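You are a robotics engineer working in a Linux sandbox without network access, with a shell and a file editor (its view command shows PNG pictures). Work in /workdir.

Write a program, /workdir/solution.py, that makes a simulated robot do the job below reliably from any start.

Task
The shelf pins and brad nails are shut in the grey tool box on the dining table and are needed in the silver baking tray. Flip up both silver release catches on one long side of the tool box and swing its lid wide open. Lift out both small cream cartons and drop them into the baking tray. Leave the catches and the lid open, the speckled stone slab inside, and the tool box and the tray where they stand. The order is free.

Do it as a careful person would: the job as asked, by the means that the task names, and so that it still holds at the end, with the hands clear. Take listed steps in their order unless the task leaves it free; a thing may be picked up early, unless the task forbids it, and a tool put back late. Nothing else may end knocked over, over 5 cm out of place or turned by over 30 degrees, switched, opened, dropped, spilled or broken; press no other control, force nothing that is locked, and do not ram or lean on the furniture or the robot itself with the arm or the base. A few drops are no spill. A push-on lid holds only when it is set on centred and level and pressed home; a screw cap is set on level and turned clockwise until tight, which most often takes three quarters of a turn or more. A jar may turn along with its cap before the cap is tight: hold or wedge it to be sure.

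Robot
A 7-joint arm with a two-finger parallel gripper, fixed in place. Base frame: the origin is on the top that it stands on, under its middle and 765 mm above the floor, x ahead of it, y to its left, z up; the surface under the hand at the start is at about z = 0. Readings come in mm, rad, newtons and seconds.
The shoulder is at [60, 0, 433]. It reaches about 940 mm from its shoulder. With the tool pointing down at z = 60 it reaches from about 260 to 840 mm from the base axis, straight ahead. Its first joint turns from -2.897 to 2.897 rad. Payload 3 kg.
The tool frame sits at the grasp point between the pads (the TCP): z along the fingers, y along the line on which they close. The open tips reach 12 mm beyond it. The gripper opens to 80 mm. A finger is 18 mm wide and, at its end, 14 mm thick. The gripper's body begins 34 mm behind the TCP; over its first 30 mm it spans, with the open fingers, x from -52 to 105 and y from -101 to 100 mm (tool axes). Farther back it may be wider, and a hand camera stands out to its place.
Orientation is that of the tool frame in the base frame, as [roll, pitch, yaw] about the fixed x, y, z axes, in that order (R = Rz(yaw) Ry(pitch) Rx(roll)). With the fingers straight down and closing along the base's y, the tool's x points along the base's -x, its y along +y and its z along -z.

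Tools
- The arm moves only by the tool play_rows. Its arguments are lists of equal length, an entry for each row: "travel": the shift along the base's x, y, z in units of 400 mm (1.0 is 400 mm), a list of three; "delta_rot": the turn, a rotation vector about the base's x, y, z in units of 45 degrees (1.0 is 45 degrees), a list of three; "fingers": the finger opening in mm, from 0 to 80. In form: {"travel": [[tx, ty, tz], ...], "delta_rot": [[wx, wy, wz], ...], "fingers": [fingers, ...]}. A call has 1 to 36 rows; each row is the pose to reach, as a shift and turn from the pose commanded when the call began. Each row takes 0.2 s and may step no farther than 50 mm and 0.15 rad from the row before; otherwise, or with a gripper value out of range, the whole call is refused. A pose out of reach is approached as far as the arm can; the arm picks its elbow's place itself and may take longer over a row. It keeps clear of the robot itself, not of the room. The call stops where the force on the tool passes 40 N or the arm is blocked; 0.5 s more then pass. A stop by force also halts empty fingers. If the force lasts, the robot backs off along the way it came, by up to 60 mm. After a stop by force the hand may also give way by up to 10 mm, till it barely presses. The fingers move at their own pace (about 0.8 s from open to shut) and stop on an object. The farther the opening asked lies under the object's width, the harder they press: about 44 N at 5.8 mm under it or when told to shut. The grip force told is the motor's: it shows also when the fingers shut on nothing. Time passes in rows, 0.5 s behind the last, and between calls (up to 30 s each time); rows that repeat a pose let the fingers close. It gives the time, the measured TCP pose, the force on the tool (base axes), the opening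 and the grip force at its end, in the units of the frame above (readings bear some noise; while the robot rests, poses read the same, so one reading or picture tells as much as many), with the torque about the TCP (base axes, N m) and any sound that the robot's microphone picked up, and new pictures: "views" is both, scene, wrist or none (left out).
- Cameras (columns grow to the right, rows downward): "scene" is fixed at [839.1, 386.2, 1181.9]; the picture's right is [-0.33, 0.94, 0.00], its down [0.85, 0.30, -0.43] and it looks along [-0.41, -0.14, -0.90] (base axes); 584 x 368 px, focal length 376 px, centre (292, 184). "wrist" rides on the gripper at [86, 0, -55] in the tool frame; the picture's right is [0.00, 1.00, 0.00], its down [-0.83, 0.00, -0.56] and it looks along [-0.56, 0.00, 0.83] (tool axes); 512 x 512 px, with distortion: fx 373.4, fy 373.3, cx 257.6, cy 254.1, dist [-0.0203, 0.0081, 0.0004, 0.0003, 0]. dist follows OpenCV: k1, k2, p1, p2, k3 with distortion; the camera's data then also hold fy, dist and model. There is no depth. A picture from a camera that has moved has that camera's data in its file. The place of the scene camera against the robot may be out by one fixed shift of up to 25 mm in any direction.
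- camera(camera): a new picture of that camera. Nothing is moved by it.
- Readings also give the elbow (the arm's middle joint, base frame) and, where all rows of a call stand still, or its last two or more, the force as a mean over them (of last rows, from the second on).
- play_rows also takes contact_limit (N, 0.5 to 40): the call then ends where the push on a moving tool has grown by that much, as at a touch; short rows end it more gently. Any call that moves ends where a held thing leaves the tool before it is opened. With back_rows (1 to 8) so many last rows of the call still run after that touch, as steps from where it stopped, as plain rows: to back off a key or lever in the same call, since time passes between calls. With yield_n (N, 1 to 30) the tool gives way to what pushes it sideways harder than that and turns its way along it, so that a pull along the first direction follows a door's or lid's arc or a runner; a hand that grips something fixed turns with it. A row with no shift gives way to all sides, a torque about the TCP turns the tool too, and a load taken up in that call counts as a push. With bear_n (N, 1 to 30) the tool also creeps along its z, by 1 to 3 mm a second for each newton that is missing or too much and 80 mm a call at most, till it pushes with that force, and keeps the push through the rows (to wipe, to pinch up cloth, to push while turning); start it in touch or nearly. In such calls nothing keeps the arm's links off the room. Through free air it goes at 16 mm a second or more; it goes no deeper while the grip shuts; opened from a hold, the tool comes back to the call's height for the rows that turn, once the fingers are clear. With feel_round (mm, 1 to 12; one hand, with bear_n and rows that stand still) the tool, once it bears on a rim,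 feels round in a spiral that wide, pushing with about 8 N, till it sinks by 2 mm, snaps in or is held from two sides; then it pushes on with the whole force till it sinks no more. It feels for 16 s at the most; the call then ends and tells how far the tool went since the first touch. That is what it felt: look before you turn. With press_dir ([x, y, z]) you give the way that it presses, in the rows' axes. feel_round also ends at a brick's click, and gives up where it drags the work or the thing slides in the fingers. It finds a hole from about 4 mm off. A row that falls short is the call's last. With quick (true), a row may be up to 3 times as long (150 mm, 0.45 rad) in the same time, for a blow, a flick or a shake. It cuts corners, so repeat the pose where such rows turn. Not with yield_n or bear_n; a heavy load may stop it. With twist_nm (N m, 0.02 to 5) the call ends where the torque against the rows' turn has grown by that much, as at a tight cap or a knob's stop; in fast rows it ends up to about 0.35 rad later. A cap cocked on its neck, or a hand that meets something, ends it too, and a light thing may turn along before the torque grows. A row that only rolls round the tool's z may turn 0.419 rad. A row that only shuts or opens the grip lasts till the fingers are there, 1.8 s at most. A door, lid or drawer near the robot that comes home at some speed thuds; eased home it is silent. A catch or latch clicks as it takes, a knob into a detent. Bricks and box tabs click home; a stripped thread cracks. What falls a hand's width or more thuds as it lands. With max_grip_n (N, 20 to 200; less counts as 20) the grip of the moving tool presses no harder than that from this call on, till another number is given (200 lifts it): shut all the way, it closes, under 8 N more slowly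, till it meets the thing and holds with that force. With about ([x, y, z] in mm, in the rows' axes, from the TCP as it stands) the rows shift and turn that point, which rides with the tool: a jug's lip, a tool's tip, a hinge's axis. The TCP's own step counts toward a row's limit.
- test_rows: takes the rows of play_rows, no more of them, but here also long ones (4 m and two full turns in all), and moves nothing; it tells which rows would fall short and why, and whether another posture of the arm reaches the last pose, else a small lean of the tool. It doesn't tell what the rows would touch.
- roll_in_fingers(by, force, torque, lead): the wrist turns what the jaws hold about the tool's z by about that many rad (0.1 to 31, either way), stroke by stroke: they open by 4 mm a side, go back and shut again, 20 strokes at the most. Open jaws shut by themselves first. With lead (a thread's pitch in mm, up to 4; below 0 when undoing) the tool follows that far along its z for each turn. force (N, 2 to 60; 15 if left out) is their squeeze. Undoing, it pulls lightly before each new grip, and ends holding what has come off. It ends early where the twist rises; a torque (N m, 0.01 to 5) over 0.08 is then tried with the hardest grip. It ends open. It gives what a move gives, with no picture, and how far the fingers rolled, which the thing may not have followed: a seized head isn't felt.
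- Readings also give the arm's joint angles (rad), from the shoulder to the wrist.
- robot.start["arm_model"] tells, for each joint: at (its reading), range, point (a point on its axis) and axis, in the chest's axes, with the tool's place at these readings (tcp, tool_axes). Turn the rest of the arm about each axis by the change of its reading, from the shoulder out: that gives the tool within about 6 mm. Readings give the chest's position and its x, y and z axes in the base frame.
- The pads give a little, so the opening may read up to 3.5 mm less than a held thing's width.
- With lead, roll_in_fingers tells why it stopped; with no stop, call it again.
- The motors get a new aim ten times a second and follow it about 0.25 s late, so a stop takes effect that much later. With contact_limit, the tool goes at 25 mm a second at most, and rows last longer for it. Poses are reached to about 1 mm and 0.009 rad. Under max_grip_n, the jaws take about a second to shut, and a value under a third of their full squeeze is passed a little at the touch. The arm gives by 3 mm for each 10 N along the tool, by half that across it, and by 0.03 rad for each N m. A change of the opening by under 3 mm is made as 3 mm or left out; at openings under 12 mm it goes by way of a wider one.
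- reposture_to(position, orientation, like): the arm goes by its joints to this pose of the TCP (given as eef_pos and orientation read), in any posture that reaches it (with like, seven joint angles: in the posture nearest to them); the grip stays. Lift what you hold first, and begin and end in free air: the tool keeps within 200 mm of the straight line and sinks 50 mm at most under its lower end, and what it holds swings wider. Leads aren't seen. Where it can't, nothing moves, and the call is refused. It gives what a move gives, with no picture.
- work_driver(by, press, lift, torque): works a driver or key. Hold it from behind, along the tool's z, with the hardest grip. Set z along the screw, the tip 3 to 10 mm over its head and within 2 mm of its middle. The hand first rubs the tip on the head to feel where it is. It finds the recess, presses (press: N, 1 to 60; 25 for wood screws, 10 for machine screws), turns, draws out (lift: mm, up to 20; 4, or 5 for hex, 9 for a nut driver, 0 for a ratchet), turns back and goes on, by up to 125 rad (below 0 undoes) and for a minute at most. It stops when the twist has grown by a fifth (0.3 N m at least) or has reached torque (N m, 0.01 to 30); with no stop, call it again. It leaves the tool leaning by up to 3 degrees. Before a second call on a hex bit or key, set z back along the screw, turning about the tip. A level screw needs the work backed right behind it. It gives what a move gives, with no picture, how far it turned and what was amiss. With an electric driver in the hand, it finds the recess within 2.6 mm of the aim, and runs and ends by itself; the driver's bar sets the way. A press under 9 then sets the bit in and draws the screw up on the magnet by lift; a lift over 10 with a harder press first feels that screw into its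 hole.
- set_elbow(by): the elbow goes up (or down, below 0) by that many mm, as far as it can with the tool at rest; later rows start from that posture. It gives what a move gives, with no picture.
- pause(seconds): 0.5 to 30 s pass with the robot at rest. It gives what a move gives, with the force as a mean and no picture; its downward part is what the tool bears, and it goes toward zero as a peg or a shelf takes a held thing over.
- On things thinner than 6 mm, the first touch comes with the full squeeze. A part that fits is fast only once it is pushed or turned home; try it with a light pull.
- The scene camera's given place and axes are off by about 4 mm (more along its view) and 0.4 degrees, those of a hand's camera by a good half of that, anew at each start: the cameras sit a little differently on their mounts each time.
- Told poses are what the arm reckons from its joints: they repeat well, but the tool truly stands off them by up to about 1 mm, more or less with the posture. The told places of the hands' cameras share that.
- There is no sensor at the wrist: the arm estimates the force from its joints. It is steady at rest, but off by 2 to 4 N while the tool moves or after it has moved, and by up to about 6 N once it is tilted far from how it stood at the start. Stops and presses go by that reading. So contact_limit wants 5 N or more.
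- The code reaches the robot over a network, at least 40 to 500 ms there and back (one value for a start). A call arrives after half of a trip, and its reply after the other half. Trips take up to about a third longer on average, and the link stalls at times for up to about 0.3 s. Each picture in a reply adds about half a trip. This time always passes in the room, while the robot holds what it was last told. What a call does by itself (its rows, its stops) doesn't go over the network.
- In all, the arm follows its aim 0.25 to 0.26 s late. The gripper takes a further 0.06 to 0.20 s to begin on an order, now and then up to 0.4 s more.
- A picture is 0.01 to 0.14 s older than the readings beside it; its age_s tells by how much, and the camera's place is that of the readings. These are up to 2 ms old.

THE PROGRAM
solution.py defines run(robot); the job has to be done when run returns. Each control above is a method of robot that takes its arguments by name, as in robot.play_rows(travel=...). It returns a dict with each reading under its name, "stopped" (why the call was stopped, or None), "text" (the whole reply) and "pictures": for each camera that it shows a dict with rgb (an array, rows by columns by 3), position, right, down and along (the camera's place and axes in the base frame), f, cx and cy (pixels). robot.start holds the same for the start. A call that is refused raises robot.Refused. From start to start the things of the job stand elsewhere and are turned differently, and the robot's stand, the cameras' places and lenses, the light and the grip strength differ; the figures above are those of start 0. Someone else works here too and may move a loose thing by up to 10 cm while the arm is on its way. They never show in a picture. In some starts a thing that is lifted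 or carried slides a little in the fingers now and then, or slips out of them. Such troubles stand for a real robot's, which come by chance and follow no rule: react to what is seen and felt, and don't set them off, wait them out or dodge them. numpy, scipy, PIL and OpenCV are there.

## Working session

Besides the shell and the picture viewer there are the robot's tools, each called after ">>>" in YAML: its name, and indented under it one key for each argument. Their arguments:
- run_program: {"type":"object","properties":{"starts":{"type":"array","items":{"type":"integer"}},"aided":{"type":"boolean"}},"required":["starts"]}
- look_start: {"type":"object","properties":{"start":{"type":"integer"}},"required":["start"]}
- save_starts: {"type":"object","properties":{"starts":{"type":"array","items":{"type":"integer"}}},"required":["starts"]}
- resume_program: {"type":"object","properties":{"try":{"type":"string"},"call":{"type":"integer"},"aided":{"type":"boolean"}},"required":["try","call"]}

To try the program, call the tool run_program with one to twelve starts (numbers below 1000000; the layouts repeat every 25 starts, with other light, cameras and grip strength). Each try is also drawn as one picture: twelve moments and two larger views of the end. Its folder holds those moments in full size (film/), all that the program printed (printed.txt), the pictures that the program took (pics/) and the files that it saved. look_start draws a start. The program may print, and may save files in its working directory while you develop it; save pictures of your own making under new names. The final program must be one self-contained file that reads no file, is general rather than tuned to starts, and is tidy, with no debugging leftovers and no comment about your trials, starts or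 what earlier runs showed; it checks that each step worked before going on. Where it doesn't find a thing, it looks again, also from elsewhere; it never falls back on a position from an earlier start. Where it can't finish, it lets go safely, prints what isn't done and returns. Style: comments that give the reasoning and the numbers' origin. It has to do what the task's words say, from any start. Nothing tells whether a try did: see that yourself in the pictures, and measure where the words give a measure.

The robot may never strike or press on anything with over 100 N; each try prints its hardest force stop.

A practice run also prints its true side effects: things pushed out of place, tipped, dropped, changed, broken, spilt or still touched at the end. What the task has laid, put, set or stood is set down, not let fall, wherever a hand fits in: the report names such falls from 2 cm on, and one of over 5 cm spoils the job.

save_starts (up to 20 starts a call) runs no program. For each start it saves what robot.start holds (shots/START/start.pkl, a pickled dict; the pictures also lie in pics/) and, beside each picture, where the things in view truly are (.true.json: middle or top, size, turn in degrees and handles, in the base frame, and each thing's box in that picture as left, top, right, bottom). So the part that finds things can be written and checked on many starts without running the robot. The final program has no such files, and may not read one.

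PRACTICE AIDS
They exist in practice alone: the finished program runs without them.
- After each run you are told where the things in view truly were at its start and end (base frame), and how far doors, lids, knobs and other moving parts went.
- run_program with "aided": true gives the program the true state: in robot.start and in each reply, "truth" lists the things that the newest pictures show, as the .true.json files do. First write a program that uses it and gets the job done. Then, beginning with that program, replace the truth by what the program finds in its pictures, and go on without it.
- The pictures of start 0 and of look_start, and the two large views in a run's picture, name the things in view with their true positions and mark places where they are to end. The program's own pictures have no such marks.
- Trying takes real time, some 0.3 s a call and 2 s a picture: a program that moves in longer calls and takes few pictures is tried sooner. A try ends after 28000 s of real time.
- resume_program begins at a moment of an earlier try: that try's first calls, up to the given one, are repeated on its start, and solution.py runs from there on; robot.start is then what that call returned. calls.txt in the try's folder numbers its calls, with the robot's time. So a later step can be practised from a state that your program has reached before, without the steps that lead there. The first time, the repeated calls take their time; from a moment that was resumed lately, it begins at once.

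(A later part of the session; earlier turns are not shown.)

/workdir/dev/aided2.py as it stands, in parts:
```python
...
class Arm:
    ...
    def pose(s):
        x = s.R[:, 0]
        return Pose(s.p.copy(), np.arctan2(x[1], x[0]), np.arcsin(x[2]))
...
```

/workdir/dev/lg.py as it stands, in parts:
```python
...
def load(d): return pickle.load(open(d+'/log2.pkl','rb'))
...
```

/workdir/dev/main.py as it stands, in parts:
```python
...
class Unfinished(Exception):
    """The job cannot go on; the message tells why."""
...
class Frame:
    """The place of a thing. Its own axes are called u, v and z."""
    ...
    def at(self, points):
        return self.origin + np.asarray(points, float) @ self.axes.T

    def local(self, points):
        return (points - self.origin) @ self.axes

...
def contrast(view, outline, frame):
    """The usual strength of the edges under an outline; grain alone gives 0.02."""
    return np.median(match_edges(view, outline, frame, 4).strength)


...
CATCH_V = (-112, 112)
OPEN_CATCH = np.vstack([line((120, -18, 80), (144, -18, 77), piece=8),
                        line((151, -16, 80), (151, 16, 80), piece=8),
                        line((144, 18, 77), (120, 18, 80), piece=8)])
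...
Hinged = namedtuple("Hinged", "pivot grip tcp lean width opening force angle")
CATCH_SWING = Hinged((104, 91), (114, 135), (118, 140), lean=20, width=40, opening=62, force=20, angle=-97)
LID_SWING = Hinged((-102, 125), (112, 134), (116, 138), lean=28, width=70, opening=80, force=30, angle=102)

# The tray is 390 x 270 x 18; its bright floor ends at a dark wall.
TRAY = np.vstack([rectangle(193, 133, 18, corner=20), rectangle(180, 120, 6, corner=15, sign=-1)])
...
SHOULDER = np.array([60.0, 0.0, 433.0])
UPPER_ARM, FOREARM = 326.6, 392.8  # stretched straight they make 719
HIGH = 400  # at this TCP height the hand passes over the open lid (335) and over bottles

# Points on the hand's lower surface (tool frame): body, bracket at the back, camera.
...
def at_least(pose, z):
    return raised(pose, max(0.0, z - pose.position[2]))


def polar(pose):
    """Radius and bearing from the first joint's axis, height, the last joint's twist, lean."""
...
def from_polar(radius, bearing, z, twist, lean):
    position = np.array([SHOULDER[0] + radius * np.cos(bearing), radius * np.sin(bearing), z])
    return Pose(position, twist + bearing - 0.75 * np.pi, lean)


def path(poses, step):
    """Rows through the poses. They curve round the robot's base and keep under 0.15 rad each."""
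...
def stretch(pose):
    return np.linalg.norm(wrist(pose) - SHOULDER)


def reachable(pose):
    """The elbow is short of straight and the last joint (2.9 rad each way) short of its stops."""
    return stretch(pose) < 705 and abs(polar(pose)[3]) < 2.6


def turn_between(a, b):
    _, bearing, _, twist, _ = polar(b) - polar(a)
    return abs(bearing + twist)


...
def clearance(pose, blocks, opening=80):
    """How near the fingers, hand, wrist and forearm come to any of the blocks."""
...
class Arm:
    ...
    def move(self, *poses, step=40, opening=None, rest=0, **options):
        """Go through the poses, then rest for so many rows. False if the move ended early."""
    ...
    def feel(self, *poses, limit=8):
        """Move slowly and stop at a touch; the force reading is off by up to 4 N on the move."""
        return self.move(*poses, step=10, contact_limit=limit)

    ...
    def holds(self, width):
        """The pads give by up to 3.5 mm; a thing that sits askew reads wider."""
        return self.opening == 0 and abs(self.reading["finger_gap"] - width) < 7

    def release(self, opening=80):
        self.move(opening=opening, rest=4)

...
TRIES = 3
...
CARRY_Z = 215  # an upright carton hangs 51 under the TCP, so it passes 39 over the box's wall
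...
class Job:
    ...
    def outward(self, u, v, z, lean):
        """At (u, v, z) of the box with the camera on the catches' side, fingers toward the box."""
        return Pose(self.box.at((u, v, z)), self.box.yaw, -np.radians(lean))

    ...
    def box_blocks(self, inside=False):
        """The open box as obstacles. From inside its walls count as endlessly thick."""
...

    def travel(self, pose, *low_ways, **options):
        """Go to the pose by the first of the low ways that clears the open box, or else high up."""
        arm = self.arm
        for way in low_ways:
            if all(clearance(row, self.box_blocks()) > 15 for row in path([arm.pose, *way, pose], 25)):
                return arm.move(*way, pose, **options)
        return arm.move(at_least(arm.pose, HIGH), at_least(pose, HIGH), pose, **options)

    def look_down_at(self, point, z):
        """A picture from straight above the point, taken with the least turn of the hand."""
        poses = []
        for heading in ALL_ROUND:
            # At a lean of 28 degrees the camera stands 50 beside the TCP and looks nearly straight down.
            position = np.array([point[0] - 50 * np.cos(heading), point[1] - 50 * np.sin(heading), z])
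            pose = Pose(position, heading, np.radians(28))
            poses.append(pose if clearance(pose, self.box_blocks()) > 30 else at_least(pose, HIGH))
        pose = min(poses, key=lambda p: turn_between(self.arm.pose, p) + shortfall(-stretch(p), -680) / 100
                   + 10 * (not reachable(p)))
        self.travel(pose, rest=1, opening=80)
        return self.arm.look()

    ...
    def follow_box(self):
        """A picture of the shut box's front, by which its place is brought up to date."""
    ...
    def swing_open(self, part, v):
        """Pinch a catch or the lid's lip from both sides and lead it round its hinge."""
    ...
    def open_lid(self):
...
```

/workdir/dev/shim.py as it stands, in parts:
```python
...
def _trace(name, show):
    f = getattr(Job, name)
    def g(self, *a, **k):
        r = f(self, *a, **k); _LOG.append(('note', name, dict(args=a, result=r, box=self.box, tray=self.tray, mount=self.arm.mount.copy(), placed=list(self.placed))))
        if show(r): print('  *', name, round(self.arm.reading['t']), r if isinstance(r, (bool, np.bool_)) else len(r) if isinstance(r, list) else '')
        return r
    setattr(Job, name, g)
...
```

```bash
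cd /workdir && sed -n 660,1000p dev/main.py; cat dev/shim.py; cat dev/f_misc.py; cat dev/f_drop.py
```

```text
        _, lid = search(top, LID, guess.origin, 150, 4, count=1)[0]
        lid = fit([(top, LID_FROM_TOP)], lid.facing(guess.axes[:, 0]), (12, 7, 4))
        if support(top, LID, lid) < 0.7 or contrast(top, HANDLE, lid) < 0.12:
            return False
        self.box = lid
        front = self.look_at_front()
        self.box = fit([(top, LID_FROM_TOP), (front, LID_FROM_FRONT)], lid, (24, 14, 7, 4, 3), calibrate=True)
        if not self.front_fits(front):
            return False
        arm.mount = front.mount
        return True

    def look_at_front(self):
        self.arm.move(self.outward(150, 0, 330, 0), rest=1, opening=80)
        return self.arm.look()

    def front_fits(self, view):
        return support(view, LID_FROM_FRONT, self.box) > 0.7 and contrast(view, LIP, self.box) > 0.12

    def follow_box(self):
        """A picture of the shut box's front, by which its place is brought up to date."""
        view = self.look_at_front()
        self.box = fit([(view, LID_FROM_FRONT)], self.box, (12, 6, 3))
        if not self.front_fits(view):
            self.start_views = []  # the box may have been moved since
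            self.find_box()
            view = self.arm.look()
        return view

    def find_tray(self):
        def plausible(view, frame):
            floor = view.patch(frame, 160, 100, TRAY_FLOOR)
            return (not self.in_box(frame.origin) and np.isfinite(floor).mean() > 0.5
                    and np.nanmedian(floor) > view.white - 0.3)

        for guess in self.guesses(TRAY, plausible):
            if self.measure_tray(guess):
                return
        raise Unfinished("the baking tray was not found")

    def measure_tray(self, guess):
        """Look at the tray from above; note where it is and which cartons are still in it."""
        view = self.look_down_at(guess.origin, 420)
        score, tray = search(view, TRAY, guess.origin, 150, 5, count=1)[0]
        if score < 0.55:
            return False
        self.tray = fit([(view, TRAY)], tray, (12, 7, 4))
        for carton in list(self.placed):
            # Against the bright tray a carton's edges fade, but its print does not.
            seen = printed(lettering(view, carton)) or rate_carton(view, refit_carton(view, carton, (5, 3))) > 1.7
            if not (seen and self.in_tray(carton)):
                self.placed = [other for other in self.placed if other is not carton]
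                self.lost = carton.frame.origin
        return True

    # ------------------------------------------------------ catches and lid

    def swing_open(self, part, v):
        """Pinch a catch or the lid's lip from both sides and lead it round its hinge."""
        arm = self.arm
        pivot, grip, tcp = (complex(*point) for point in (part.pivot, part.grip, part.tcp))
        # The hand keeps its orientation: the part turns between the pads.
        angles = np.radians(np.linspace(0, part.angle, 25))
        arc = [self.outward(p.real, v, p.imag, part.lean)
               for p in pivot + (grip - pivot) * np.exp(1j * angles) + tcp - grip]

        # Come down from 65 higher, where the fingers are over the lid's top, and a little outside it.
        arm.move(self.outward(tcp.real + 7, v, tcp.imag + 65, part.lean), opening=part.opening)
        opened = False
        if arm.feel(arc[0]) and arm.grip(part.force, part.width):
            # The first step is felt, so that nothing is forced that is still locked.
            opened = arm.feel(arc[1], limit=15) and arm.move(*arc[2:], rest=1) and arm.holds(part.width)
            if not opened and arm.holds(part.width):
                reached = np.argmin([np.linalg.norm(pose.position - arm.pose.position) for pose in arc])
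                arm.move(*arc[reached::-1])  # ease it shut again
        arm.release(part.opening)
        u, _, z = self.box.local(arm.pose.position)
        arm.move(self.outward(u + 8, v, max(z + 60, 205), part.lean))
        return opened

    def open_catches(self):
        for v in CATCH_V:
            for _ in range(TRIES):
                swung = self.swing_open(CATCH_SWING, v)
                view = self.follow_box()
                # An open catch stands out from the black body with a contrast of 0.2 or more.
                standing_out = contrast(view, OPEN_CATCH, Frame(*self.box.at((0, v, 0)), self.box.yaw))
                if standing_out > (0.05 if swung else 0.12):
                    self.shut_catches.remove(v)
                    break
            else:
                raise Unfinished("a catch would not open")

    def open_lid(self):
        for _ in range(TRIES):
            self.swing_open(LID_SWING, 0)
            self.arm.move(self.outward(30, 0, 440, 10))  # away from the lid before the hand turns round
            self.check_lid()
            if self.lid_open:
                return
            self.follow_box()  # a lid let go of early falls either wide open or shut
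        raise Unfinished("the lid would not open")

    def check_lid(self):
        """From above, the open box is black: some 1.8 under white in shade, the grey lid 0.7."""
        self.travel(self.over_box(480, lean=np.radians(28)), rest=1)
        view = self.arm.look()
        self.lid_open = np.nanmedian(view.patch(self.box, 90, 190, WALL_TOP)) < view.white - 1.3

    # -------------------------------------------------------------- cartons

    def move_cartons(self):
        # Each shifted or slipped carton costs a round or two.
        for _ in range(8 * CARTON_COUNT):
            self.work_on_a_carton()
            if len(self.placed) >= CARTON_COUNT:
                return
        raise Unfinished("the cartons could not be held")

    def work_on_a_carton(self):
        for cartons in self.carton_sightings():
            if len(self.placed) >= CARTON_COUNT:
                return
            grasp = self.best_grasp(cartons)
            if grasp:
                return self.carry(grasp, cartons)
            drag = self.best_drag(cartons)
            if drag:
                return self.drag(*drag)
        raise Unfinished("no further carton was found where the hand can take it")

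    def carton_sightings(self):
        """Lists of cartons outside the tray: where one went astray, in the box, then all about."""
        if self.lost is not None and not self.in_box(self.lost):
            yield self.cartons_on_table(self.lost)
        for v, z in ((0, 280), (-80, 320), (80, 320)):
            self.travel(self.over_box(z, v), [], rest=1, opening=80)
            cartons = find_cartons(self.arm.look(), self.box.origin, 170, (SLAB_TOP, BOX_FLOOR))
            yield [c for c in cartons if all(self.in_box(point) for point in carton_points(c))]
        side = np.sign(self.box.local(self.tray.origin)[1])
        for point in (self.box.at((0, side * 290, 0)), self.tray.at((-110, 0, 0)), self.tray.at((110, 0, 0))):
            yield self.cartons_on_table(point)

    def cartons_on_table(self, point):
        """The cartons that lie about near the point. One that fell into the tray may stay there."""
        floors = (TRAY_FLOOR, *(other.frame.origin[2] for other in self.placed))
        loose = []
        for carton in find_cartons(self.look_down_at(point, 330), point, 170, floors):
            stacked = carton.frame.origin[2] - carton.size[2] > 40
            known = any(overlap(carton, other) for other in self.placed)
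            if not self.in_box(carton.frame.origin) and stacked == known:
                (self.placed if self.in_tray(carton) and not stacked else loose).append(carton)
        return loose

    def blocks_round(self, carton, cartons):
        others = [carton_block(other) for other in cartons + self.placed if other is not carton]
        return self.box_blocks(self.in_box(carton.frame.origin)) + others

    def best_grasp(self, cartons, least_room=4):
        """The grip across a carton that leaves the hand most room, or None if the hand fits nowhere."""
        grasps = []
        for carton in cartons:
            blocks = self.blocks_round(carton, cartons)
            way = np.linalg.norm(carton.frame.origin - self.tray.origin)
            for shift, turn, lean in product(range(-30, 31, 10), (0, np.pi), (PICK_LEAN, 0.0)):
                pose = Pose(carton.frame.at((shift, 0, -GRIP_DEPTH)), carton.frame.yaw + turn, lean)
                room = headroom(pose, blocks) if reachable(pose) else 0
                if room >= least_room:
                    # More than 12 mm of room gains nothing. Rather grip the middle, leaning, with
                    # little turn, and the carton nearer the tray, so that none is carried over the other.
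                    worth = (min(room, 12) - 0.2 * abs(shift) + 10 * lean
                             - 2 * turn_between(self.arm.pose, pose) - 0.01 * way)
                    grasps.append(Grasp(worth, pose, carton))
        return max(grasps, key=lambda grasp: grasp.worth, default=None)

    def best_drag(self, cartons):
        """The shortest slide of a carton that makes room for the hand: fingertip poses, or None."""
        for length, carton in product(range(15, 121, 15), cartons):
            for angle in carton.frame.yaw + np.radians([90, 270, 0, 180, 45, 135, 225, 315]):
                way = np.array([np.cos(angle), np.sin(angle), 0.0])
                moved = carton._replace(frame=Frame(*carton.frame.values + np.r_[length * way, 0, 0, 0]))
                after = [moved if other is carton else other for other in cartons]
                if not (self.can_slide(carton, moved, cartons) and self.best_grasp(after, least_room=9)):
                    continue
                blocks = self.blocks_round(carton, cartons)
                for lean, turn in product((PICK_LEAN, 0.0, -PICK_LEAN), np.arange(4) * np.pi / 2):
                    # Pressing behind the middle keeps the carton from tipping. The tips'
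                    # lowest edge is 12 under the TCP when upright and 14.5 when leaning.
                    touch = Pose(carton.frame.origin - 12 * way + 14 * UP, carton.frame.yaw + turn, lean)
                    ends = touch, touch._replace(position=touch.position + length * way)
                    if all(reachable(pose) and headroom(pose, blocks, opening=0) > 5 for pose in ends):
                        return touch, (length + 6) * way  # the arm and the pads give by 6 before it slides
        return None

    def can_slide(self, carton, moved, cartons):
        """Nothing is in the way, and the carton will not go over an edge."""
        blocks = self.blocks_round(carton, cartons)
        (u0, v0, _), (u1, v1, _) = (self.box.local(c.frame.origin) for c in (carton, moved))
        if self.in_box(carton.frame.origin):
            # The slab is 160 x 200; the carton's middle stays 25 inside its edges.
            supported = abs(u1) < 55 and abs(v1) < 75 and abs(v0) < 100
        else:
            supported = u1 < u0 + 10  # the table may end right at the box's front
            blocks.append(Block(self.tray, np.r_[-TRAY_HALF, 0], np.r_[TRAY_HALF, TRAY_RIM]))
        sweep = np.linspace(*(carton_points(c, z=10 - c.size[2]) for c in (carton, moved)), 5)[1:]
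        return supported and all(distance(sweep.reshape(-1, 3), block).min() > 2 for block in blocks)

    def drag(self, touch, shift):
        """Press the shut fingertips on a carton and slide it; the pads hold better than its floor."""
        arm = self.arm
        self.travel(at_least(touch, CARRY_Z), [], opening=0)
        if arm.move(raised(touch, 15), step=25, rest=1) and not arm.feel(raised(touch, -10), limit=5):
            pressed = raised(arm.pose, -2.5)  # the arm gives 3 mm for 10 N, so this presses with about 8 N
            arm.move(pressed, rest=2)
            arm.move(pressed._replace(position=pressed.position + shift), step=4, rest=1)
        arm.move(at_least(arm.pose, CARRY_Z))

    def best_spot(self, grasp):
        """The hand's pose for setting the carton down, leaving a good spot for the one to come."""
        carton, hand = grasp.carton, grasp.pose
        blocks = self.box_blocks()
        z = TRAY_FLOOR + carton.size[2] - GRIP_DEPTH
        # The carton's corners, and the open fingers' outer faces, along the tool's heading and across it.
        ahead = (carton.frame.origin - hand.position) @ [np.cos(hand.heading), np.sin(hand.heading), 0]
        corners = np.array(list(product((-0.5, 0.5), (-0.5, 0.5), (0,)))) * carton.size
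        fingers = np.array(list(product((-ahead - 12, -ahead + 12), (-56, 56), (0,))))
        # Hand and wrist up to a bottle's height should stay over the tray: tall things may stand beside it.
        bulk = np.vstack([HAND, list(product((-55, 55), (-55, 55), (-240,)))])
        taken = [extents(self.tray.local(carton_points(other))) for other in self.placed]

        spots = []
        for turn, u, v in product(ALL_ROUND, range(-120, 121, 20), range(-60, 61, 15)):
            on_tray = Frame(u, v, z, turn)
            pose = Pose(self.tray.at(on_tray.at((-ahead, 0, 0))), self.tray.yaw + turn, hand.lean)
            rim = (TRAY_HALF - np.abs(on_tray.at(corners)[:, :2])).min()
            gripped = extents(on_tray.at(np.vstack([corners, fingers])))
            apart = min((gap(gripped, other) for other in taken), default=np.inf)
            # The tray's wall is 15 wide, and its place is known to about 7.
            if rim < 20 or apart < 5 or not reachable(pose):
                continue
            room = headroom(pose, blocks)
            if room > 10:
                overhang = (np.abs(self.tray.local(pose.position + bulk @ tool_axes(pose).T)[:, :2]) - TRAY_HALF).max()
                cost = (shortfall(rim, 50) + 2 * shortfall(apart, 35) + shortfall(room, 60)
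                        + shortfall(-overhang, 0) / 2 + shortfall(-stretch(pose), -675)
                        + 150 * turn_between(hand, pose))
                landed = Carton(Frame(*self.tray.at((u, v, z + GRIP_DEPTH)), pose.heading), carton.size)
                spots.append(Spot(cost, pose, landed, extents(on_tray.at(corners)), gripped))
        if not spots:
            raise Unfinished("the hand cannot reach a free place in the tray")
        if len(self.placed) + 1 >= CARTON_COUNT:
            return min(spots, key=lambda spot: spot.cost)

        costs, gripped = np.array([spot.cost for spot in spots]), np.array([spot.gripped for spot in spots])
        ways = np.array([np.linalg.norm(spot.landed.frame.origin - self.box.origin) for spot in spots])

        def cost_with_next(index):
            # The next carton may be gripped a little differently, so a tight fit counts heavily.
            # Its spot should be the nearer one, so that it is not carried over this carton.
            apart = gap(gripped, spots[index].bare)
            crowding = 2 * shortfall(apart, 35) + 100 * shortfall(apart, 18) + 200 * (ways > ways[index])
            return costs[index] + (costs + crowding).min()

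        return spots[min(range(len(spots)), key=cost_with_next)]

    def pick_up(self, grasp, cartons):
        """False if the carton is no longer where it was seen, or does not come along."""
        arm, seen = self.arm, grasp.carton
        self.travel(at_least(grasp.pose, CARRY_Z), [], opening=80)
        # A last look with the fingertips 13 over its top: someone may have moved it meanwhile.
        if not arm.move(raised(grasp.pose, GRIP_DEPTH + 28), step=25, rest=1):
            return False
        now = refit_carton(arm.look(), seen, (24, 12, 6, 3))
        shift = (now.frame.origin - seen.frame.origin) * (1, 1, 0)
        if np.linalg.norm(shift) > 8 or (printed(seen.strokes) and not same_print(seen.strokes, now.strokes)):
            return False
        pose = Pose(grasp.pose.position + shift, grasp.pose.heading + now.frame.yaw - seen.frame.yaw, grasp.pose.lean)
        return (clearance(pose, self.blocks_round(seen, cartons)) > 2
                and arm.move(raised(pose, GRIP_DEPTH + 28)) and arm.feel(pose) and arm.grip(35, seen.size[1])
                and arm.move(at_least(pose, carry_height(seen)), step=20) and arm.holds(seen.size[1]))

    def carry(self, grasp, cartons):
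        """Take a carton to the tray and set it down; if it is lost on the way, note where."""
        arm, width, height = self.arm, grasp.carton.size[1], carry_height(grasp.carton)
        _, spot, landed, *_ = self.best_spot(grasp)
        arrived = False
        if self.pick_up(grasp, cartons):
            # Stay low: straight there, or first out past the box's end, clear of the lid.
            side = np.sign(self.box.local(spot.position)[1])
            past_end = arm.pose._replace(position=self.box.at((0, side * 290, height)))
            self.travel(at_least(spot, height), [], [past_end], step=25)
            if arm.holds(width):
                if np.linalg.norm((arm.pose.position - spot.position)[:2]) > 20:
                    raise Unfinished("the way to the tray is blocked")
                arm.raise_elbow()
                # The last 75 mm are felt: the carton may hang lower, or another may lie under it.
                if arm.move(raised(spot, 75), step=25):
                    arm.feel(raised(spot, -8), limit=5)
                arrived = arm.holds(width)
        self.lost = None if arrived else arm.pose.position
        arm.release()
        arm.move(at_least(arm.pose, CARRY_Z))
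        if arrived:
            self.placed.append(landed)
            if not self.measure_tray(self.tray):
                self.find_tray()


def run(robot):
    job = Job(robot)
    try:
        job.do()
    except (Unfinished, robot.Refused) as reason:
        print(f"Stopped: {reason}. Still to do: {', '.join(job.left_undone())}.")
        job.let_go()
    else:
        print("Done: the catches and the lid are open, and both cartons are in the tray.")


# ---- practice-only logging
import pickle as _pickle, sys as _sys, time as _time
_run = run
_LOG, _NOTES = [], []
FAULT = None
class _Spy:
    def __init__(s, robot): s._r = robot; s.start = robot.start; s.Refused = robot.Refused; _LOG.append(('start', 'start', robot.start))
    def job(s):
        f = _sys._getframe(1)
        while not isinstance(f.f_locals.get('self'), Job): f = f.f_back
        return f.f_locals['self']
    def _where(s):
        f = _sys._getframe(2); names = []
        while f:
            if isinstance(f.f_locals.get('self'), Job): names.append(f.f_code.co_name)
            f = f.f_back
        return '<'.join([n for n in names if n != 'g'][:3])
    def play_rows(s, **k):
        w = s._where()
        r = (FAULT and FAULT(s, w, k)) or s._r.play_rows(**k); _LOG.append(('rows', w, r))
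        short = 'out of reach' in r['text']
        if short or (r['stopped'] and k.get('contact_limit') != 5): print('  !', w, round(r['t']), r['eef_pos'], 'short' if short else r['stopped'][:50])
        return r
    def set_elbow(s, **k):
        r = s._r.set_elbow(**k); _LOG.append(('rows', 'elbow', r)); return r
    def camera(s, **k):
        r = s._r.camera(**k); _LOG.append(('camera', s._where(), r)); return r
def _trace(name, show):
    f = getattr(Job, name)
    def g(self, *a, **k):
        r = f(self, *a, **k); _LOG.append(('note', name, dict(args=a, result=r, box=self.box, tray=self.tray, mount=self.arm.mount.copy(), placed=list(self.placed))))
        if show(r): print('  *', name, round(self.arm.reading['t']), r if isinstance(r, (bool, np.bool_)) else len(r) if isinstance(r, list) else '')
        return r
    setattr(Job, name, g)
for _n in ('measure_box', 'measure_tray', 'swing_open', 'pick_up'): _trace(_n, lambda r: not r)
for _n in ('drag', 'cartons_on_table'): _trace(_n, lambda r: True)
for _n in ('best_spot', 'follow_box'): _trace(_n, lambda r: False)
def _plain(x):
    if isinstance(x, Frame): return ('Frame', x.values)
    if isinstance(x, View): return None
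    if isinstance(x, dict): return {k: _plain(v) for k, v in x.items()}
    if isinstance(x, (list, tuple)): return [_plain(v) for v in x]
    return x
def run(robot):
    try: _run(_Spy(robot))
    finally: _pickle.dump([(a, b, _plain(c) if a == 'note' else c) for a, b, c in _LOG], open('log2.pkl', 'wb'))

_DONE = []; MODE = [None]
_init, _cam = _Spy.__init__, _Spy.camera
def _blank(p): return dict(p, rgb=np.full_like(p['rgb'], 120))
def _init2(s, robot):
    _init(s, robot)
    tr = robot.start['truth']; tr = tr['things'] if isinstance(tr, dict) else tr
    c = [t['centre'] for t in tr if t['name'] == 'baking tray'][0]
    MODE[0] = min(PLAN.items(), key=lambda e: np.hypot(e[0][0] - c[0], e[0][1] - c[1]))[1]
    print('  mode', MODE[0])
    if MODE[0] == 'blind': s.start = dict(s.start, pictures={k: _blank(p) for k, p in s.start['pictures'].items()})
def _cam2(s, **k):
    r = s._r.camera(**k); _LOG.append(('camera', s._where(), r))
    if MODE[0] == 'blind' and k['camera'] == 'scene': r = dict(r, pictures={'scene': _blank(r['pictures']['scene'])})
    return r
_Spy.__init__, _Spy.camera = _init2, _cam2
def FAULT(spy, where, k):
    if MODE[0] == 'blind' or _DONE or not where.startswith('swing_open<open_' + MODE[0][0]) or len(k['travel']) < 20: return None
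    i = int(MODE[0][1] / 100 * 24) - 2; _DONE.append(1)
    idx = list(range(i + 1)) + [i] * 5
    spy._r.play_rows(travel=[k['travel'][j] for j in idx], delta_rot=[k['delta_rot'][j] for j in idx], fingers=[0] * (i + 1) + [80] * 5)
    r2 = spy._r.play_rows(travel=[[0, 0, 0]] * 2, delta_rot=[[0, 0, 0]] * 2, fingers=[80] * 2)
    return dict(r2, finger_gap=20., stopped='INJECTED the held thing left the tool')

_DONE = []
def FAULT(spy, where, k):
    """Drop the n-th carton once it has come to v = V in the box's frame."""
    if not where.startswith('travel<carry') or _DONE: return None
    job = spy.job(); key = round(job.tray.origin[0] / 10), round(job.tray.origin[1] / 10)
    n, V = min(PLAN.items(), key=lambda e: np.hypot(*(np.array(e[0]) - job.tray.origin[:2])))[1]
    if len(job.placed) != n: return None
    vs = [job.box.local(job.arm.pose.position + 400 * np.array(t))[1] for t in k['travel']]
    hit = [i for i, v in enumerate(vs) if v >= V]
    if not hit: return None
    i = hit[0]; _DONE.append(1)
    idx = list(range(i + 1)) + [i] * 3
    r = spy._r.play_rows(travel=[k['travel'][j] for j in idx], delta_rot=[k['delta_rot'][j] for j in idx], fingers=[0] * i + [80] * 4)
    r2 = spy._r.play_rows(travel=[[0, 0, 0]] * 2, delta_rot=[[0, 0, 0]] * 2, fingers=[0] * 2)
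    print('  dropped at v', round(vs[i]))
    return dict(r2, stopped='INJECTED the held thing left the tool')
```

```bash
cd /workdir && cp dev/main.py dev/main_v3.py && python - <<'EOF'
s = open('dev/main.py').read()
def rep(a, b):
    global s
    assert s.count(a) == 1, a
    s = s.replace(a, b)

rep('''LID_SWING = Hinged((-102, 125), (112, 134), (116, 138), lean=28, width=70, opening=80, force=30, angle=102)
''', '''LID_SWING = Hinged((-102, 125), (112, 134), (116, 138), lean=28, width=70, opening=80, force=30, angle=102)
SWING_STEPS = 24
''')

rep('''def turn_between(a, b):''', '''def aloft(pose):
    """The pose at travelling height, drawn in toward the robot if the arm needs that."""
    radius, *rest = polar(at_least(pose, HIGH))
    poses = [from_polar(radius - drawn_in, *rest) for drawn_in in range(0, 61, 10)]
    return next((pose for pose in poses if stretch(pose) < 690), poses[-1])


def turn_between(a, b):''')

rep('''        return arm.move(at_least(arm.pose, HIGH), at_least(pose, HIGH), pose, **options)''',
    '''        return arm.move(aloft(arm.pose), aloft(pose), pose, **options)''')
rep('''        arm.release()
        arm.move(at_least(arm.pose, HIGH))''', '''        arm.release()
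        arm.move(at_least(arm.pose, CARRY_Z))
        arm.move(aloft(arm.pose))''')

a = s.index('    def swing_open(self, part, v):'); b = s.index('    def open_lid(self):')
s = s[:a] + '''    def swing_open(self, part, v, begin=0):
        """Pinch a catch or the lid's lip from both sides and lead it round its hinge.

        The part stands at step begin of its way. Returns the step at which it was left.
        """
        arm = self.arm
        pivot, grip, tcp = (complex(*point) for point in (part.pivot, part.grip, part.tcp))
        # The hand keeps its orientation: the part turns between the pads.
        angles = np.radians(np.linspace(0, part.angle, SWING_STEPS + 1))
        points = pivot + (grip - pivot) * np.exp(1j * angles) + tcp - grip
        arc = [self.outward(point.real, v, point.imag, part.lean) for point in points]

        # Come down from a height of 205, where the fingers are over the lid's top, and a little outside it.
        arm.move(self.outward(points[begin].real + 7, v, 205, part.lean), opening=part.opening)
        step = 0
        if arm.feel(arc[begin]) and arm.grip(part.force, part.width):
            # The first step is felt, so that nothing is forced that is still locked.
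            through = arm.feel(arc[begin + 1], limit=15) and arm.move(*arc[begin + 2:], rest=1)
            step = np.argmin([np.linalg.norm(pose.position - arm.pose.position) for pose in arc])
            if not arm.holds(part.width):
                step = max(0, step - 2)  # it slipped out a little before the arm stopped
            elif through:
                step = SWING_STEPS
            else:
                arm.move(*arc[step::-1])  # something is in its way: ease it shut again
                step = 0
        arm.release(part.opening)
        u, _, z = self.box.local(arm.pose.position)
        arm.move(self.outward(u + 8, v, max(z + 60, 205), part.lean))
        return step

    def open_catches(self):
        for v in CATCH_V:
            step = 0
            for _ in range(TRIES):
                # A catch is stiff enough to stay wherever it slips out of the fingers.
                step = self.swing_open(CATCH_SWING, v, begin=step if step < SWING_STEPS else 0)
                view = self.follow_box()
                # An open catch stands out from the black body with a contrast of 0.2 or more.
                standing_out = contrast(view, OPEN_CATCH, Frame(*self.box.at((0, v, 0)), self.box.yaw))
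                if standing_out > (0.05 if step == SWING_STEPS else 0.12):
                    self.shut_catches.remove(v)
                    break
            else:
                raise Unfinished("a catch would not open")

''' + s[b:]
open('dev/main.py', 'w').write(s)

s = open('dev/shim.py').read()
rep("""for _n in ('measure_box', 'measure_tray', 'swing_open', 'pick_up'): _trace(_n, lambda r: not r)""",
    """for _n in ('measure_box', 'measure_tray', 'pick_up'): _trace(_n, lambda r: not r)
_trace('swing_open', lambda r: r != SWING_STEPS)""")
rep("r if isinstance(r, (bool, np.bool_)) else", "r if isinstance(r, (bool, np.bool_, int, np.integer)) else")
open('dev/shim.py', 'w').write(s)
EOF
cat dev/main.py dev/shim.py dev/f_misc.py > solution.py
echo "PLAN={(296,539):('catch',52),(445,648):('catch',75),(526,611):('catch',38),(316,657):('catch',90)}" >> solution.py
python -c "import ast;ast.parse(open('solution.py').read())"
```

```text
(no output)
```

>>> run_program:
  starts: [283,280,275,276]
  aided: true

```text
start 283: the program ran to its end; ended at 181 s after 85 calls; force stops 0; side effects: none; picture: runs/020_start283/film.png
truly, at the start (base frame, mm): tool box left catch middle [603.0, -24.0, 115.0], turned to 0.0 degrees (shut 0.0, open 100.0); tool box right catch middle [603.0, 200.0, 115.0], turned to 0.0 degrees (shut 0.0, open 100.0); tool box lid middle [492.0, 88.0, 170.0], turned to -0.0 degrees (shut 0.0, open 105.0); baking tray middle [296.0, 539.0, 9.0], turned 1.0 degrees
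truly, at the end (base frame, mm): tool box left catch middle [616.0, -24.0, 78.0], turned to 100.0 degrees (shut 0.0, open 100.0); tool box right catch middle [616.0, 200.0, 78.0], turned to 100.0 degrees (shut 0.0, open 100.0); tool box lid middle [317.0, 88.0, 213.0], turned to 105.0 degrees (shut 0.0, open 105.0); shelf pin box middle [215.0, 521.0, 34.0], turned 1.0 degrees; baking tray middle [296.0, 539.0, 9.0], turned 1.0 degrees; brad nail box middle [356.0, 569.0, 34.0], turned 1.0 degrees; tool box middle [491.0, 88.0, 62.0], turned 90.0 degrees
truly, parts that move: tool box left catch turns from 0 (shut) to 100 (open) degrees: 0 at the start, 0 to 100 on the way, 100 at the end; tool box right catch turns from 0 (shut) to 100 (open) degrees: 0 at the start, 0 to 100 on the way, 100 at the end; tool box lid turns from 0 (shut) to 105 (open) degrees: -0 at the start, -0 to 105 on the way, 105 at the end
  mode ('catch', 52)
  ! swing_open<open_catches<do 26 [637.4, -24.2, 117.7] INJECTED the held thing left the tool
  * swing_open 29 10
Done: the catches and the lid are open, and both cartons are in the tray.

start 280: the program ran to its end; ended at 192 s after 85 calls; force stops 0; side effects: none; picture: runs/020_start280/film.png
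truly, at the start (base frame, mm): tool box left catch middle [549.0, 38.0, 115.0], turned to 0.0 degrees (shut 0.0, open 100.0); tool box right catch middle [549.0, 262.0, 115.0], turned to 0.0 degrees (shut 0.0, open 100.0); tool box lid middle [438.0, 150.0, 170.0], turned to -0.0 degrees (shut 0.0, open 105.0); baking tray middle [445.0, 648.0, 9.0], turned -3.0 degrees
truly, at the end (base frame, mm): tool box left catch middle [563.0, 39.0, 78.0], turned to 100.0 degrees (shut 0.0, open 100.0); tool box right catch middle [562.0, 263.0, 78.0], turned to 100.0 degrees (shut 0.0, open 100.0); tool box lid middle [263.0, 150.0, 213.0], turned to 105.0 degrees (shut 0.0, open 105.0); shelf pin box middle [343.0, 605.0, 34.0], turned 87.0 degrees; baking tray middle [445.0, 648.0, 9.0], turned -3.0 degrees; brad nail box middle [485.0, 614.0, 34.0], turned -33.0 degrees; tool box middle [437.0, 151.0, 62.0], turned 90.0 degrees
truly, parts that move: tool box left catch turns from 0 (shut) to 100 (open) degrees: 0 at the start, 0 to 100 on the way, 100 at the end; tool box right catch turns from 0 (shut) to 100 (open) degrees: 0 at the start, 0 to 100 on the way, 100 at the end; tool box lid turns from 0 (shut) to 105 (open) degrees: -0 at the start, -0 to 105 on the way, 105 at the end
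  mode ('catch', 75)
  ! swing_open<open_catches<do 28 [589.6, 39.0, 99.8] INJECTED the held thing left the tool
  * swing_open 31 16
Done: the catches and the lid are open, and both cartons are in the tray.

start 275: the program ran to its end; ended at 178 s after 87 calls; force stops 0; side effects: none; picture: runs/020_start275/film.png
truly, at the start (base frame, mm): tool box left catch middle [703.0, -47.0, 115.0], turned to 0.0 degrees (shut 0.0, open 100.0); tool box right catch middle [703.0, 177.0, 115.0], turned to 0.0 degrees (shut 0.0, open 100.0); tool box lid middle [592.0, 65.0, 170.0], turned to -0.0 degrees (shut 0.0, open 105.0); baking tray middle [526.0, 611.0, 9.0], turned -4.0 degrees
truly, at the end (base frame, mm): tool box left catch middle [716.0, -48.0, 78.0], turned to 100.0 degrees (shut 0.0, open 100.0); tool box right catch middle [716.0, 176.0, 78.0], turned to 100.0 degrees (shut 0.0, open 100.0); tool box lid middle [417.0, 65.0, 213.0], turned to 105.0 degrees (shut 0.0, open 105.0); shelf pin box middle [444.0, 585.0, 34.0], turned -4.0 degrees; baking tray middle [526.0, 611.0, 9.0], turned -4.0 degrees; brad nail box middle [584.0, 574.0, 34.0], turned 176.0 degrees; tool box middle [590.0, 64.0, 62.0], turned 90.0 degrees
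truly, parts that move: tool box left catch turns from 0 (shut) to 100 (open) degrees: 0 at the start, 0 to 100 on the way, 100 at the end; tool box right catch turns from 0 (shut) to 100 (open) degrees: 0 at the start, 0 to 100 on the way, 100 at the end; tool box lid turns from 0 (shut) to 105 (open) degrees: -0 at the start, -0 to 105 on the way, 105 at the end
  mode ('catch', 38)
  ! swing_open<open_catches<do 25 [732.0, -47.3, 125.5] INJECTED the held thing left the tool
  * swing_open 27 7
  ! travel<look_down_at<measure_tray 136 [450.0, 589.8, 402.9] short
Done: the catches and the lid are open, and both cartons are in the tray.

start 276: the program ran to its end; ended at 216 s after 101 calls; force stops 0; side effects: none; picture: runs/020_start276/film.png
truly, at the start (base frame, mm): tool box left catch middle [603.0, 86.0, 115.0], turned to 0.0 degrees (shut 0.0, open 100.0); tool box right catch middle [603.0, 310.0, 115.0], turned to 0.0 degrees (shut 0.0, open 100.0); tool box lid middle [492.0, 198.0, 170.0], turned to -0.0 degrees (shut 0.0, open 105.0); baking tray middle [316.0, 657.0, 9.0], turned 164.0 degrees
truly, at the end (base frame, mm): tool box left catch middle [615.0, 84.0, 78.0], turned to 100.0 degrees (shut 0.0, open 100.0); tool box right catch middle [616.0, 308.0, 78.0], turned to 100.0 degrees (shut 0.0, open 100.0); tool box lid middle [317.0, 197.0, 213.0], turned to 105.0 degrees (shut 0.0, open 105.0); shelf pin box middle [213.0, 649.0, 34.0], turned 60.0 degrees; baking tray middle [316.0, 657.0, 9.0], turned 164.0 degrees; brad nail box middle [329.0, 619.0, 34.0], turned 150.0 degrees; tool box middle [490.0, 197.0, 62.0], turned 90.0 degrees
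truly, parts that move: tool box left catch turns from 0 (shut) to 100 (open) degrees: 0 at the start, 0 to 100 on the way, 100 at the end; tool box right catch turns from 0 (shut) to 100 (open) degrees: 0 at the start, 0 to 100 on the way, 100 at the end; tool box lid turns from 0 (shut) to 105 (open) degrees: -0 at the start, -0 to 105 on the way, 105 at the end
  mode ('catch', 90)
  ! swing_open<open_catches<do 28 [642.0, 85.1, 90.0] INJECTED the held thing left the tool
  * swing_open 32 19
  * pick_up 116 False
  * drag 133 
Done: the catches and the lid are open, and both cartons are in the tray.
```

```bash
cd /workdir && cat dev/lg.py; python dev/lg.py runs/020_start275 118 145; python - <<'EOF'
import pickle,glob
L=pickle.load(open(glob.glob('/workdir/runs/020_start275/**/log2.pkl',recursive=True)[0],'rb'))
for i,(a,b,c) in enumerate(L):
    if a=='rows' and 'out of reach' in c['text']:
        for j in (i-3,i-2,i-1,i):
            print(L[j][1], L[j][2].get('text') if L[j][0]!='note' else '')
            print()
EOF
```

```text
import pickle, sys, glob, numpy as np
sys.path.insert(0,'/workdir/dev')
def load(d): return pickle.load(open(d+'/log2.pkl','rb'))
def show(d, lo=0, hi=1e9):
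    for k,w,r in load(d):
        if k=='rows' and lo<=r['t']<=hi:
            print(f"{r['t']:6.1f} {w[:34]:34s}", np.round(r['eef_pos']).astype(int), np.round(np.degrees(r['orientation'])).astype(int), 'gap',r['finger_gap'], 'F',np.round(r['force']).astype(int), (r['stopped'] or '')[:40])
if __name__=='__main__':
    show(sys.argv[1], *map(float,sys.argv[2:]))
 119.0 pick_up<carry<work_on_a_carton     [591 134 215] [-180  -22  180] gap 63.5 F [0 0 0] 
 124.0 travel<carry<work_on_a_carton      [445 584 215] [-180  -22  176] gap 63.5 F [ 0 -1 -1] 
 124.9 elbow                              [445 584 215] [-180  -22  176] gap 63.5 F [ 0 -1 -1] 
 126.3 carry<work_on_a_carton<move_carton [445 585 130] [-180  -22  176] gap 63.5 F [-1  1 -1] 
 130.2 carry<work_on_a_carton<move_carton [446 585  57] [-180  -22  176] gap 63.5 F [0 1 2] stopped in row 9: the force on the tool 
 131.6 carry<work_on_a_carton<move_carton [446 585  57] [-180  -22  176] gap 80.0 F [-1  1  1] 
 133.0 carry<work_on_a_carton<move_carton [444 584 215] [-180  -22  176] gap 80.0 F [-2  0  0] 
 135.6 travel<look_down_at<measure_tray   [450 590 403] [ 180  -23 -155] gap 80.0 F [2 0 1] 
 140.4 travel<carton_sightings<work_on_a_ [621  64 280] [-180  -22  180] gap 80.0 F [0 1 0] 
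 143.1 travel<pick_up<carry               [590  -5 214] [-180  -22 -180] gap 80.0 F [ 0 -1  1] 
 144.9 pick_up<carry<work_on_a_carton     [591  -6 113] [-180  -22 -180] gap 80.0 F [0 0 0] 
pick_up<carry<work_on_a_carton t: 119.0
eef_pos: [591.0, 133.6, 215.1]
orientation: [-3.138, -0.379, 3.14]
force: [-0.1, 0.3, -0.5]
torque: [0.05, -0.04, -0.17]
finger_gap: 63.5
finger_force: 34.7
joint angles: [0.175, 0.497, 0.052, 1.916, 0.063, 1.098, 0.188]
elbow: [279.1, 43.1, 671.0]
joints allow a turn about the tool's z of: [2.443, -4.538]
chest position: [0.0, -0.1, 433.1]
chest axes: [[1.0, 0.0, 0.0], [0.0, 1.0, 0.0], [0.0, 0.0, 1.0]]

pick_up 

travel<carry<work_on_a_carton t: 124.0
eef_pos: [445.2, 584.0, 214.9]
orientation: [-3.14, -0.379, 3.067]
force: [0.4, -0.7, -0.6]
torque: [0.18, 0.13, -0.14]
finger_gap: 63.5
finger_force: 34.6
joint angles: [0.735, 0.867, 0.248, 1.328, 0.136, 1.176, 0.927]
elbow: [264.1, 211.0, 576.0]
joints allow a turn about the tool's z of: [1.222, -5.061]
chest position: [0.0, -0.1, 433.1]
chest axes: [[1.0, 0.0001, -0.0001], [-0.0001, 1.0, 0.0], [0.0001, 0.0, 1.0]]

elbow t: 124.9
eef_pos: [444.8, 584.2, 215.1]
orientation: [-3.14, -0.379, 3.067]
force: [0.1, -1.1, -0.8]
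torque: [0.2, 0.06, -0.17]
finger_gap: 63.5
finger_force: 34.5
joint angles: [0.735, 0.867, 0.248, 1.328, 0.136, 1.176, 0.927]
elbow: [263.1, 211.3, 577.2]
out of reach, approached as far as the arm can: row 1
chest position: [0.0, -0.1, 433.1]
chest axes: [[1.0, 0.0, 0.0], [0.0, 1.0, 0.0], [0.0, 0.0, 1.0]]

carry<work_on_a_carton<move_cartons t: 130.2
eef_pos: [445.7, 584.7, 56.6]
orientation: [-3.14, -0.379, 3.067]
force: [-0.4, 0.7, 1.5]
torque: [0.01, -0.02, -0.05]
finger_gap: 63.5
finger_force: 34.7
joint angles: [0.77, 1.189, 0.222, 1.169, 0.117, 1.021, 0.88]
elbow: [279.0, 237.8, 476.1]
joints allow a turn about the tool's z of: [1.396, -4.887]
chest position: [0.0, -0.1, 433.1]
chest axes: [[1.0, 0.0, 0.0], [0.0, 1.0, 0.0], [0.0, 0.0, 1.0]]
stopped in row 9: the force on the tool changed by as much as was asked; the commanded pose now lies on the row's line, as far along as the tool got

carry<work_on_a_carton<move_cartons t: 131.6
eef_pos: [445.7, 584.7, 56.6]
orientation: [-3.138, -0.379, 3.067]
force: [-0.6, 0.7, 1.4]
mean force: [-0.63, 0.75, 1.44]
torque: [0.05, -0.05, -0.07]
finger_gap: 80.0
finger_force: 0.0
joint angles: [0.77, 1.189, 0.222, 1.169, 0.117, 1.021, 0.88]
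elbow: [279.0, 237.8, 476.1]
joints allow a turn about the tool's z of: [1.396, -4.887]
chest position: [0.0, -0.1, 433.1]
chest axes: [[1.0, 0.0, 0.0], [0.0, 1.0, 0.0], [0.0, 0.0, 1.0]]

carry<work_on_a_carton<move_cartons t: 133.0
eef_pos: [444.3, 584.3, 214.7]
orientation: [-3.138, -0.377, 3.067]
force: [-1.6, -0.2, 0.1]
torque: [0.14, -0.09, -0.17]
finger_gap: 80.0
finger_force: 0.1
joint angles: [0.738, 0.866, 0.244, 1.33, 0.138, 1.176, 0.927]
elbow: [263.0, 212.0, 577.1]
joints allow a turn about the tool's z of: [1.222, -5.061]
chest position: [0.0, -0.1, 433.1]
chest axes: [[1.0, 0.0, 0.0], [0.0, 1.0, 0.0], [0.0, 0.0, 1.0]]

travel<look_down_at<measure_tray t: 135.6
eef_pos: [450.0, 589.8, 402.9]
orientation: [3.14, -0.399, -2.707]
force: [1.7, -0.2, 0.7]
torque: [0.23, 0.3, -0.1]
finger_gap: 80.0
finger_force: 0.1
joint angles: [0.848, 1.073, 0.278, 0.44, -0.026, 1.983, 0.585]
elbow: [251.0, 252.0, 513.9]
out of reach, approached as far as the arm can: row 10 (row 10: the arm is stretched; short by 4.0 mm and 0.14 rad)
joints allow a turn about the tool's z of: [1.571, -4.363]
chest position: [0.0, -0.1, 433.1]
chest axes: [[1.0, 0.0, 0.0], [0.0, 1.0, 0.0], [0.0, 0.0, 1.0]]

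pick_up 

travel<carry<work_on_a_carton t: 157.9
eef_pos: [622.2, 483.9, 214.7]
orientation: [-3.14, -0.382, -0.512]
force: [1.9, 0.2, -1.8]
torque: [0.05, 0.15, -0.06]
finger_gap: 63.5
finger_force: 33.9
joint angles: [0.525, 0.852, 0.332, 1.422, -0.794, 0.93, -1.395]
elbow: [297.2, 168.0, 582.9]
joints allow a turn about the tool's z of: [4.189, -2.269]
chest position: [0.0, -0.1, 433.1]
chest axes: [[1.0, 0.0001, 0.0], [-0.0001, 1.0, 0.0], [0.0, 0.0, 1.0]]

travel<carry<work_on_a_carton t: 159.3
eef_pos: [583.4, 573.6, 214.4]
orientation: [-3.14, -0.389, -0.076]
force: [1.1, -0.8, -2.8]
torque: [0.02, 0.13, 0.13]
finger_gap: 63.5
finger_force: 34.2
joint angles: [0.592, 0.932, 0.401, 1.33, -0.871, 0.852, -1.691]
elbow: [290.0, 193.0, 561.1]
joints allow a turn about the tool's z of: [4.538, -1.92]
chest position: [0.0, -0.1, 433.1]
chest axes: [[1.0, 0.0001, 0.0], [-0.0001, 1.0, 0.0], [0.0, 0.0, 1.0]]

elbow t: 160.4
eef_pos: [583.2, 574.1, 214.8]
orientation: [-3.14, -0.388, -0.068]
force: [0.6, 0.2, -2.9]
torque: [-0.15, 0.07, 0.07]
finger_gap: 63.5
finger_force: 34.5
joint angles: [0.695, 0.901, 0.25, 1.346, -0.728, 0.791, -1.754]
elbow: [275.1, 206.1, 567.0]
out of reach, approached as far as the arm can: row 1
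chest position: [0.0, -0.1, 433.1]
chest axes: [[1.0, 0.0, 0.0], [0.0, 1.0, 0.0], [0.0, 0.0, 1.0]]
```

```bash
cd /workdir && python - <<'EOF'
s = open('dev/main.py').read()
def rep(a, b):
    global s
    assert s.count(a) == 1, a
    s = s.replace(a, b)

a = s.index('def aloft(pose):'); b = s.index('def turn_between(a, b):')
s = s[:a] + '''def route(poses, step):
    """A path whose rows are drawn in toward the robot where the arm would fall short of them."""
    rows = []
    for row in path(poses, step):
        while stretch(row) > REACH:
            row = from_polar(*polar(row) - (3, 0, 0, 0, 0))
        rows.append(row)
    return rows


''' + s[b:]
rep('''UPPER_ARM, FOREARM = 326.6, 392.8  # stretched straight they make 719
''', '''UPPER_ARM, FOREARM = 326.6, 392.8
REACH = 705  # from shoulder to wrist, a little short of the straight arm's 719
''')
rep('''    return stretch(pose) < 705 and''', '''    return stretch(pose) < REACH and''')
rep('''        arm.move(at_least(arm.pose, CARRY_Z))
        arm.move(aloft(arm.pose))''', '''        self.travel(at_least(arm.pose, HIGH))''')
a = s.index('    def travel(self'); b = s.index('    def look_down_at(')
s = s[:a] + '''    def travel(self, pose, *low_ways, step=40, **options):
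        """Go to the pose by the first of the low ways that clears the open box, or else high up."""
        start = self.arm.pose
        clear = (way for way in low_ways
                 if all(clearance(row, self.box_blocks()) > 15 for row in route([start, *way, pose], 25)))
        way = next(clear, [at_least(start, HIGH), at_least(pose, HIGH)])
        return self.arm.move(*route([start, *way, pose], step), step=step, **options)

''' + s[b:]
open('dev/main.py', 'w').write(s)
EOF
cat dev/p1.py | head -60; cat dev/main.py dev/shim.py > solution.py
```

```text
import json, sys, time, numpy as np
import main as M
from main import *
def layout(i):
    T={t['name']:t for t in json.load(open(f'/workdir/shots/{i}/pics/000_scene.true.json'))['things']}
    T.update({t['name']:t for t in json.load(open(f'/workdir/shots/{i}/pics/000_wrist.true.json'))['things']})
    return T
def box_of(T):
    lid=T['tool box lid']; v=-np.array(lid['axis']); yaw=np.arctan2(v[1],v[0])-np.pi/2
    return Frame(lid['pivot'][0]+102*np.cos(yaw), lid['pivot'][1]+102*np.sin(yaw), 0, yaw)
def tray_of(T):
    t=T['baking tray']; return Frame(*t['centre'][:2],0,np.radians(t['yaw']))
class Fake: 
    start=dict(pictures={},eef_pos=[400,0,400],orientation=[np.pi,0,np.pi])
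def job_for(i):
    T=layout(i); j=Job(Fake()); j.box=box_of(T); j.tray=tray_of(T); return j
if __name__=='__main__':
  for i in range(25):
    j=job_for(i); cs=[Carton(Frame(*j.box.at((0,v,84)),j.box.yaw),CARTON_SIZES[0]) for v in (-70,70)]
    out=f'{i:2d} tray uv {np.round(j.box.local(j.tray.origin)[:2])}'
    for n in range(2):
        t=time.process_time()
        j.arm.pose=j.over_box(280); g=j.best_grasp(cs); _,spot,landed,*_=j.best_spot(g)
        start=at_least(g.pose,CARRY_Z); side=np.sign(j.box.local(spot.position)[1])
        pe=start._replace(position=j.box.at((0,side*290,CARRY_Z)))
        cl=[min(clearance(r,j.box_blocks()) for r in path([start,*w,at_least(spot,CARRY_Z)],25)) for w in ([],[pe])]
        n_rows=len(path([start,at_least(spot,CARRY_Z)],25))
        loc=j.tray.local(landed.frame.origin)
        rim=(TRAY_HALF-np.abs(j.tray.local(carton_points(landed))[:,:2])).min()
        out+=f' | uv {loc[0]:4.0f} {loc[1]:3.0f} rim {rim:3.0f} hr {headroom(spot,j.box_blocks()):3.0f} st {stretch(spot):3.0f} turn {np.degrees(turn_between(g.pose,spot)):3.0f} way {cl[0]:3.0f} {cl[1]:3.0f} {time.process_time()-t:.1f}s'
        j.placed.append(landed); cs=[c for c in cs if c is not g.carton]
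    print(out)
```

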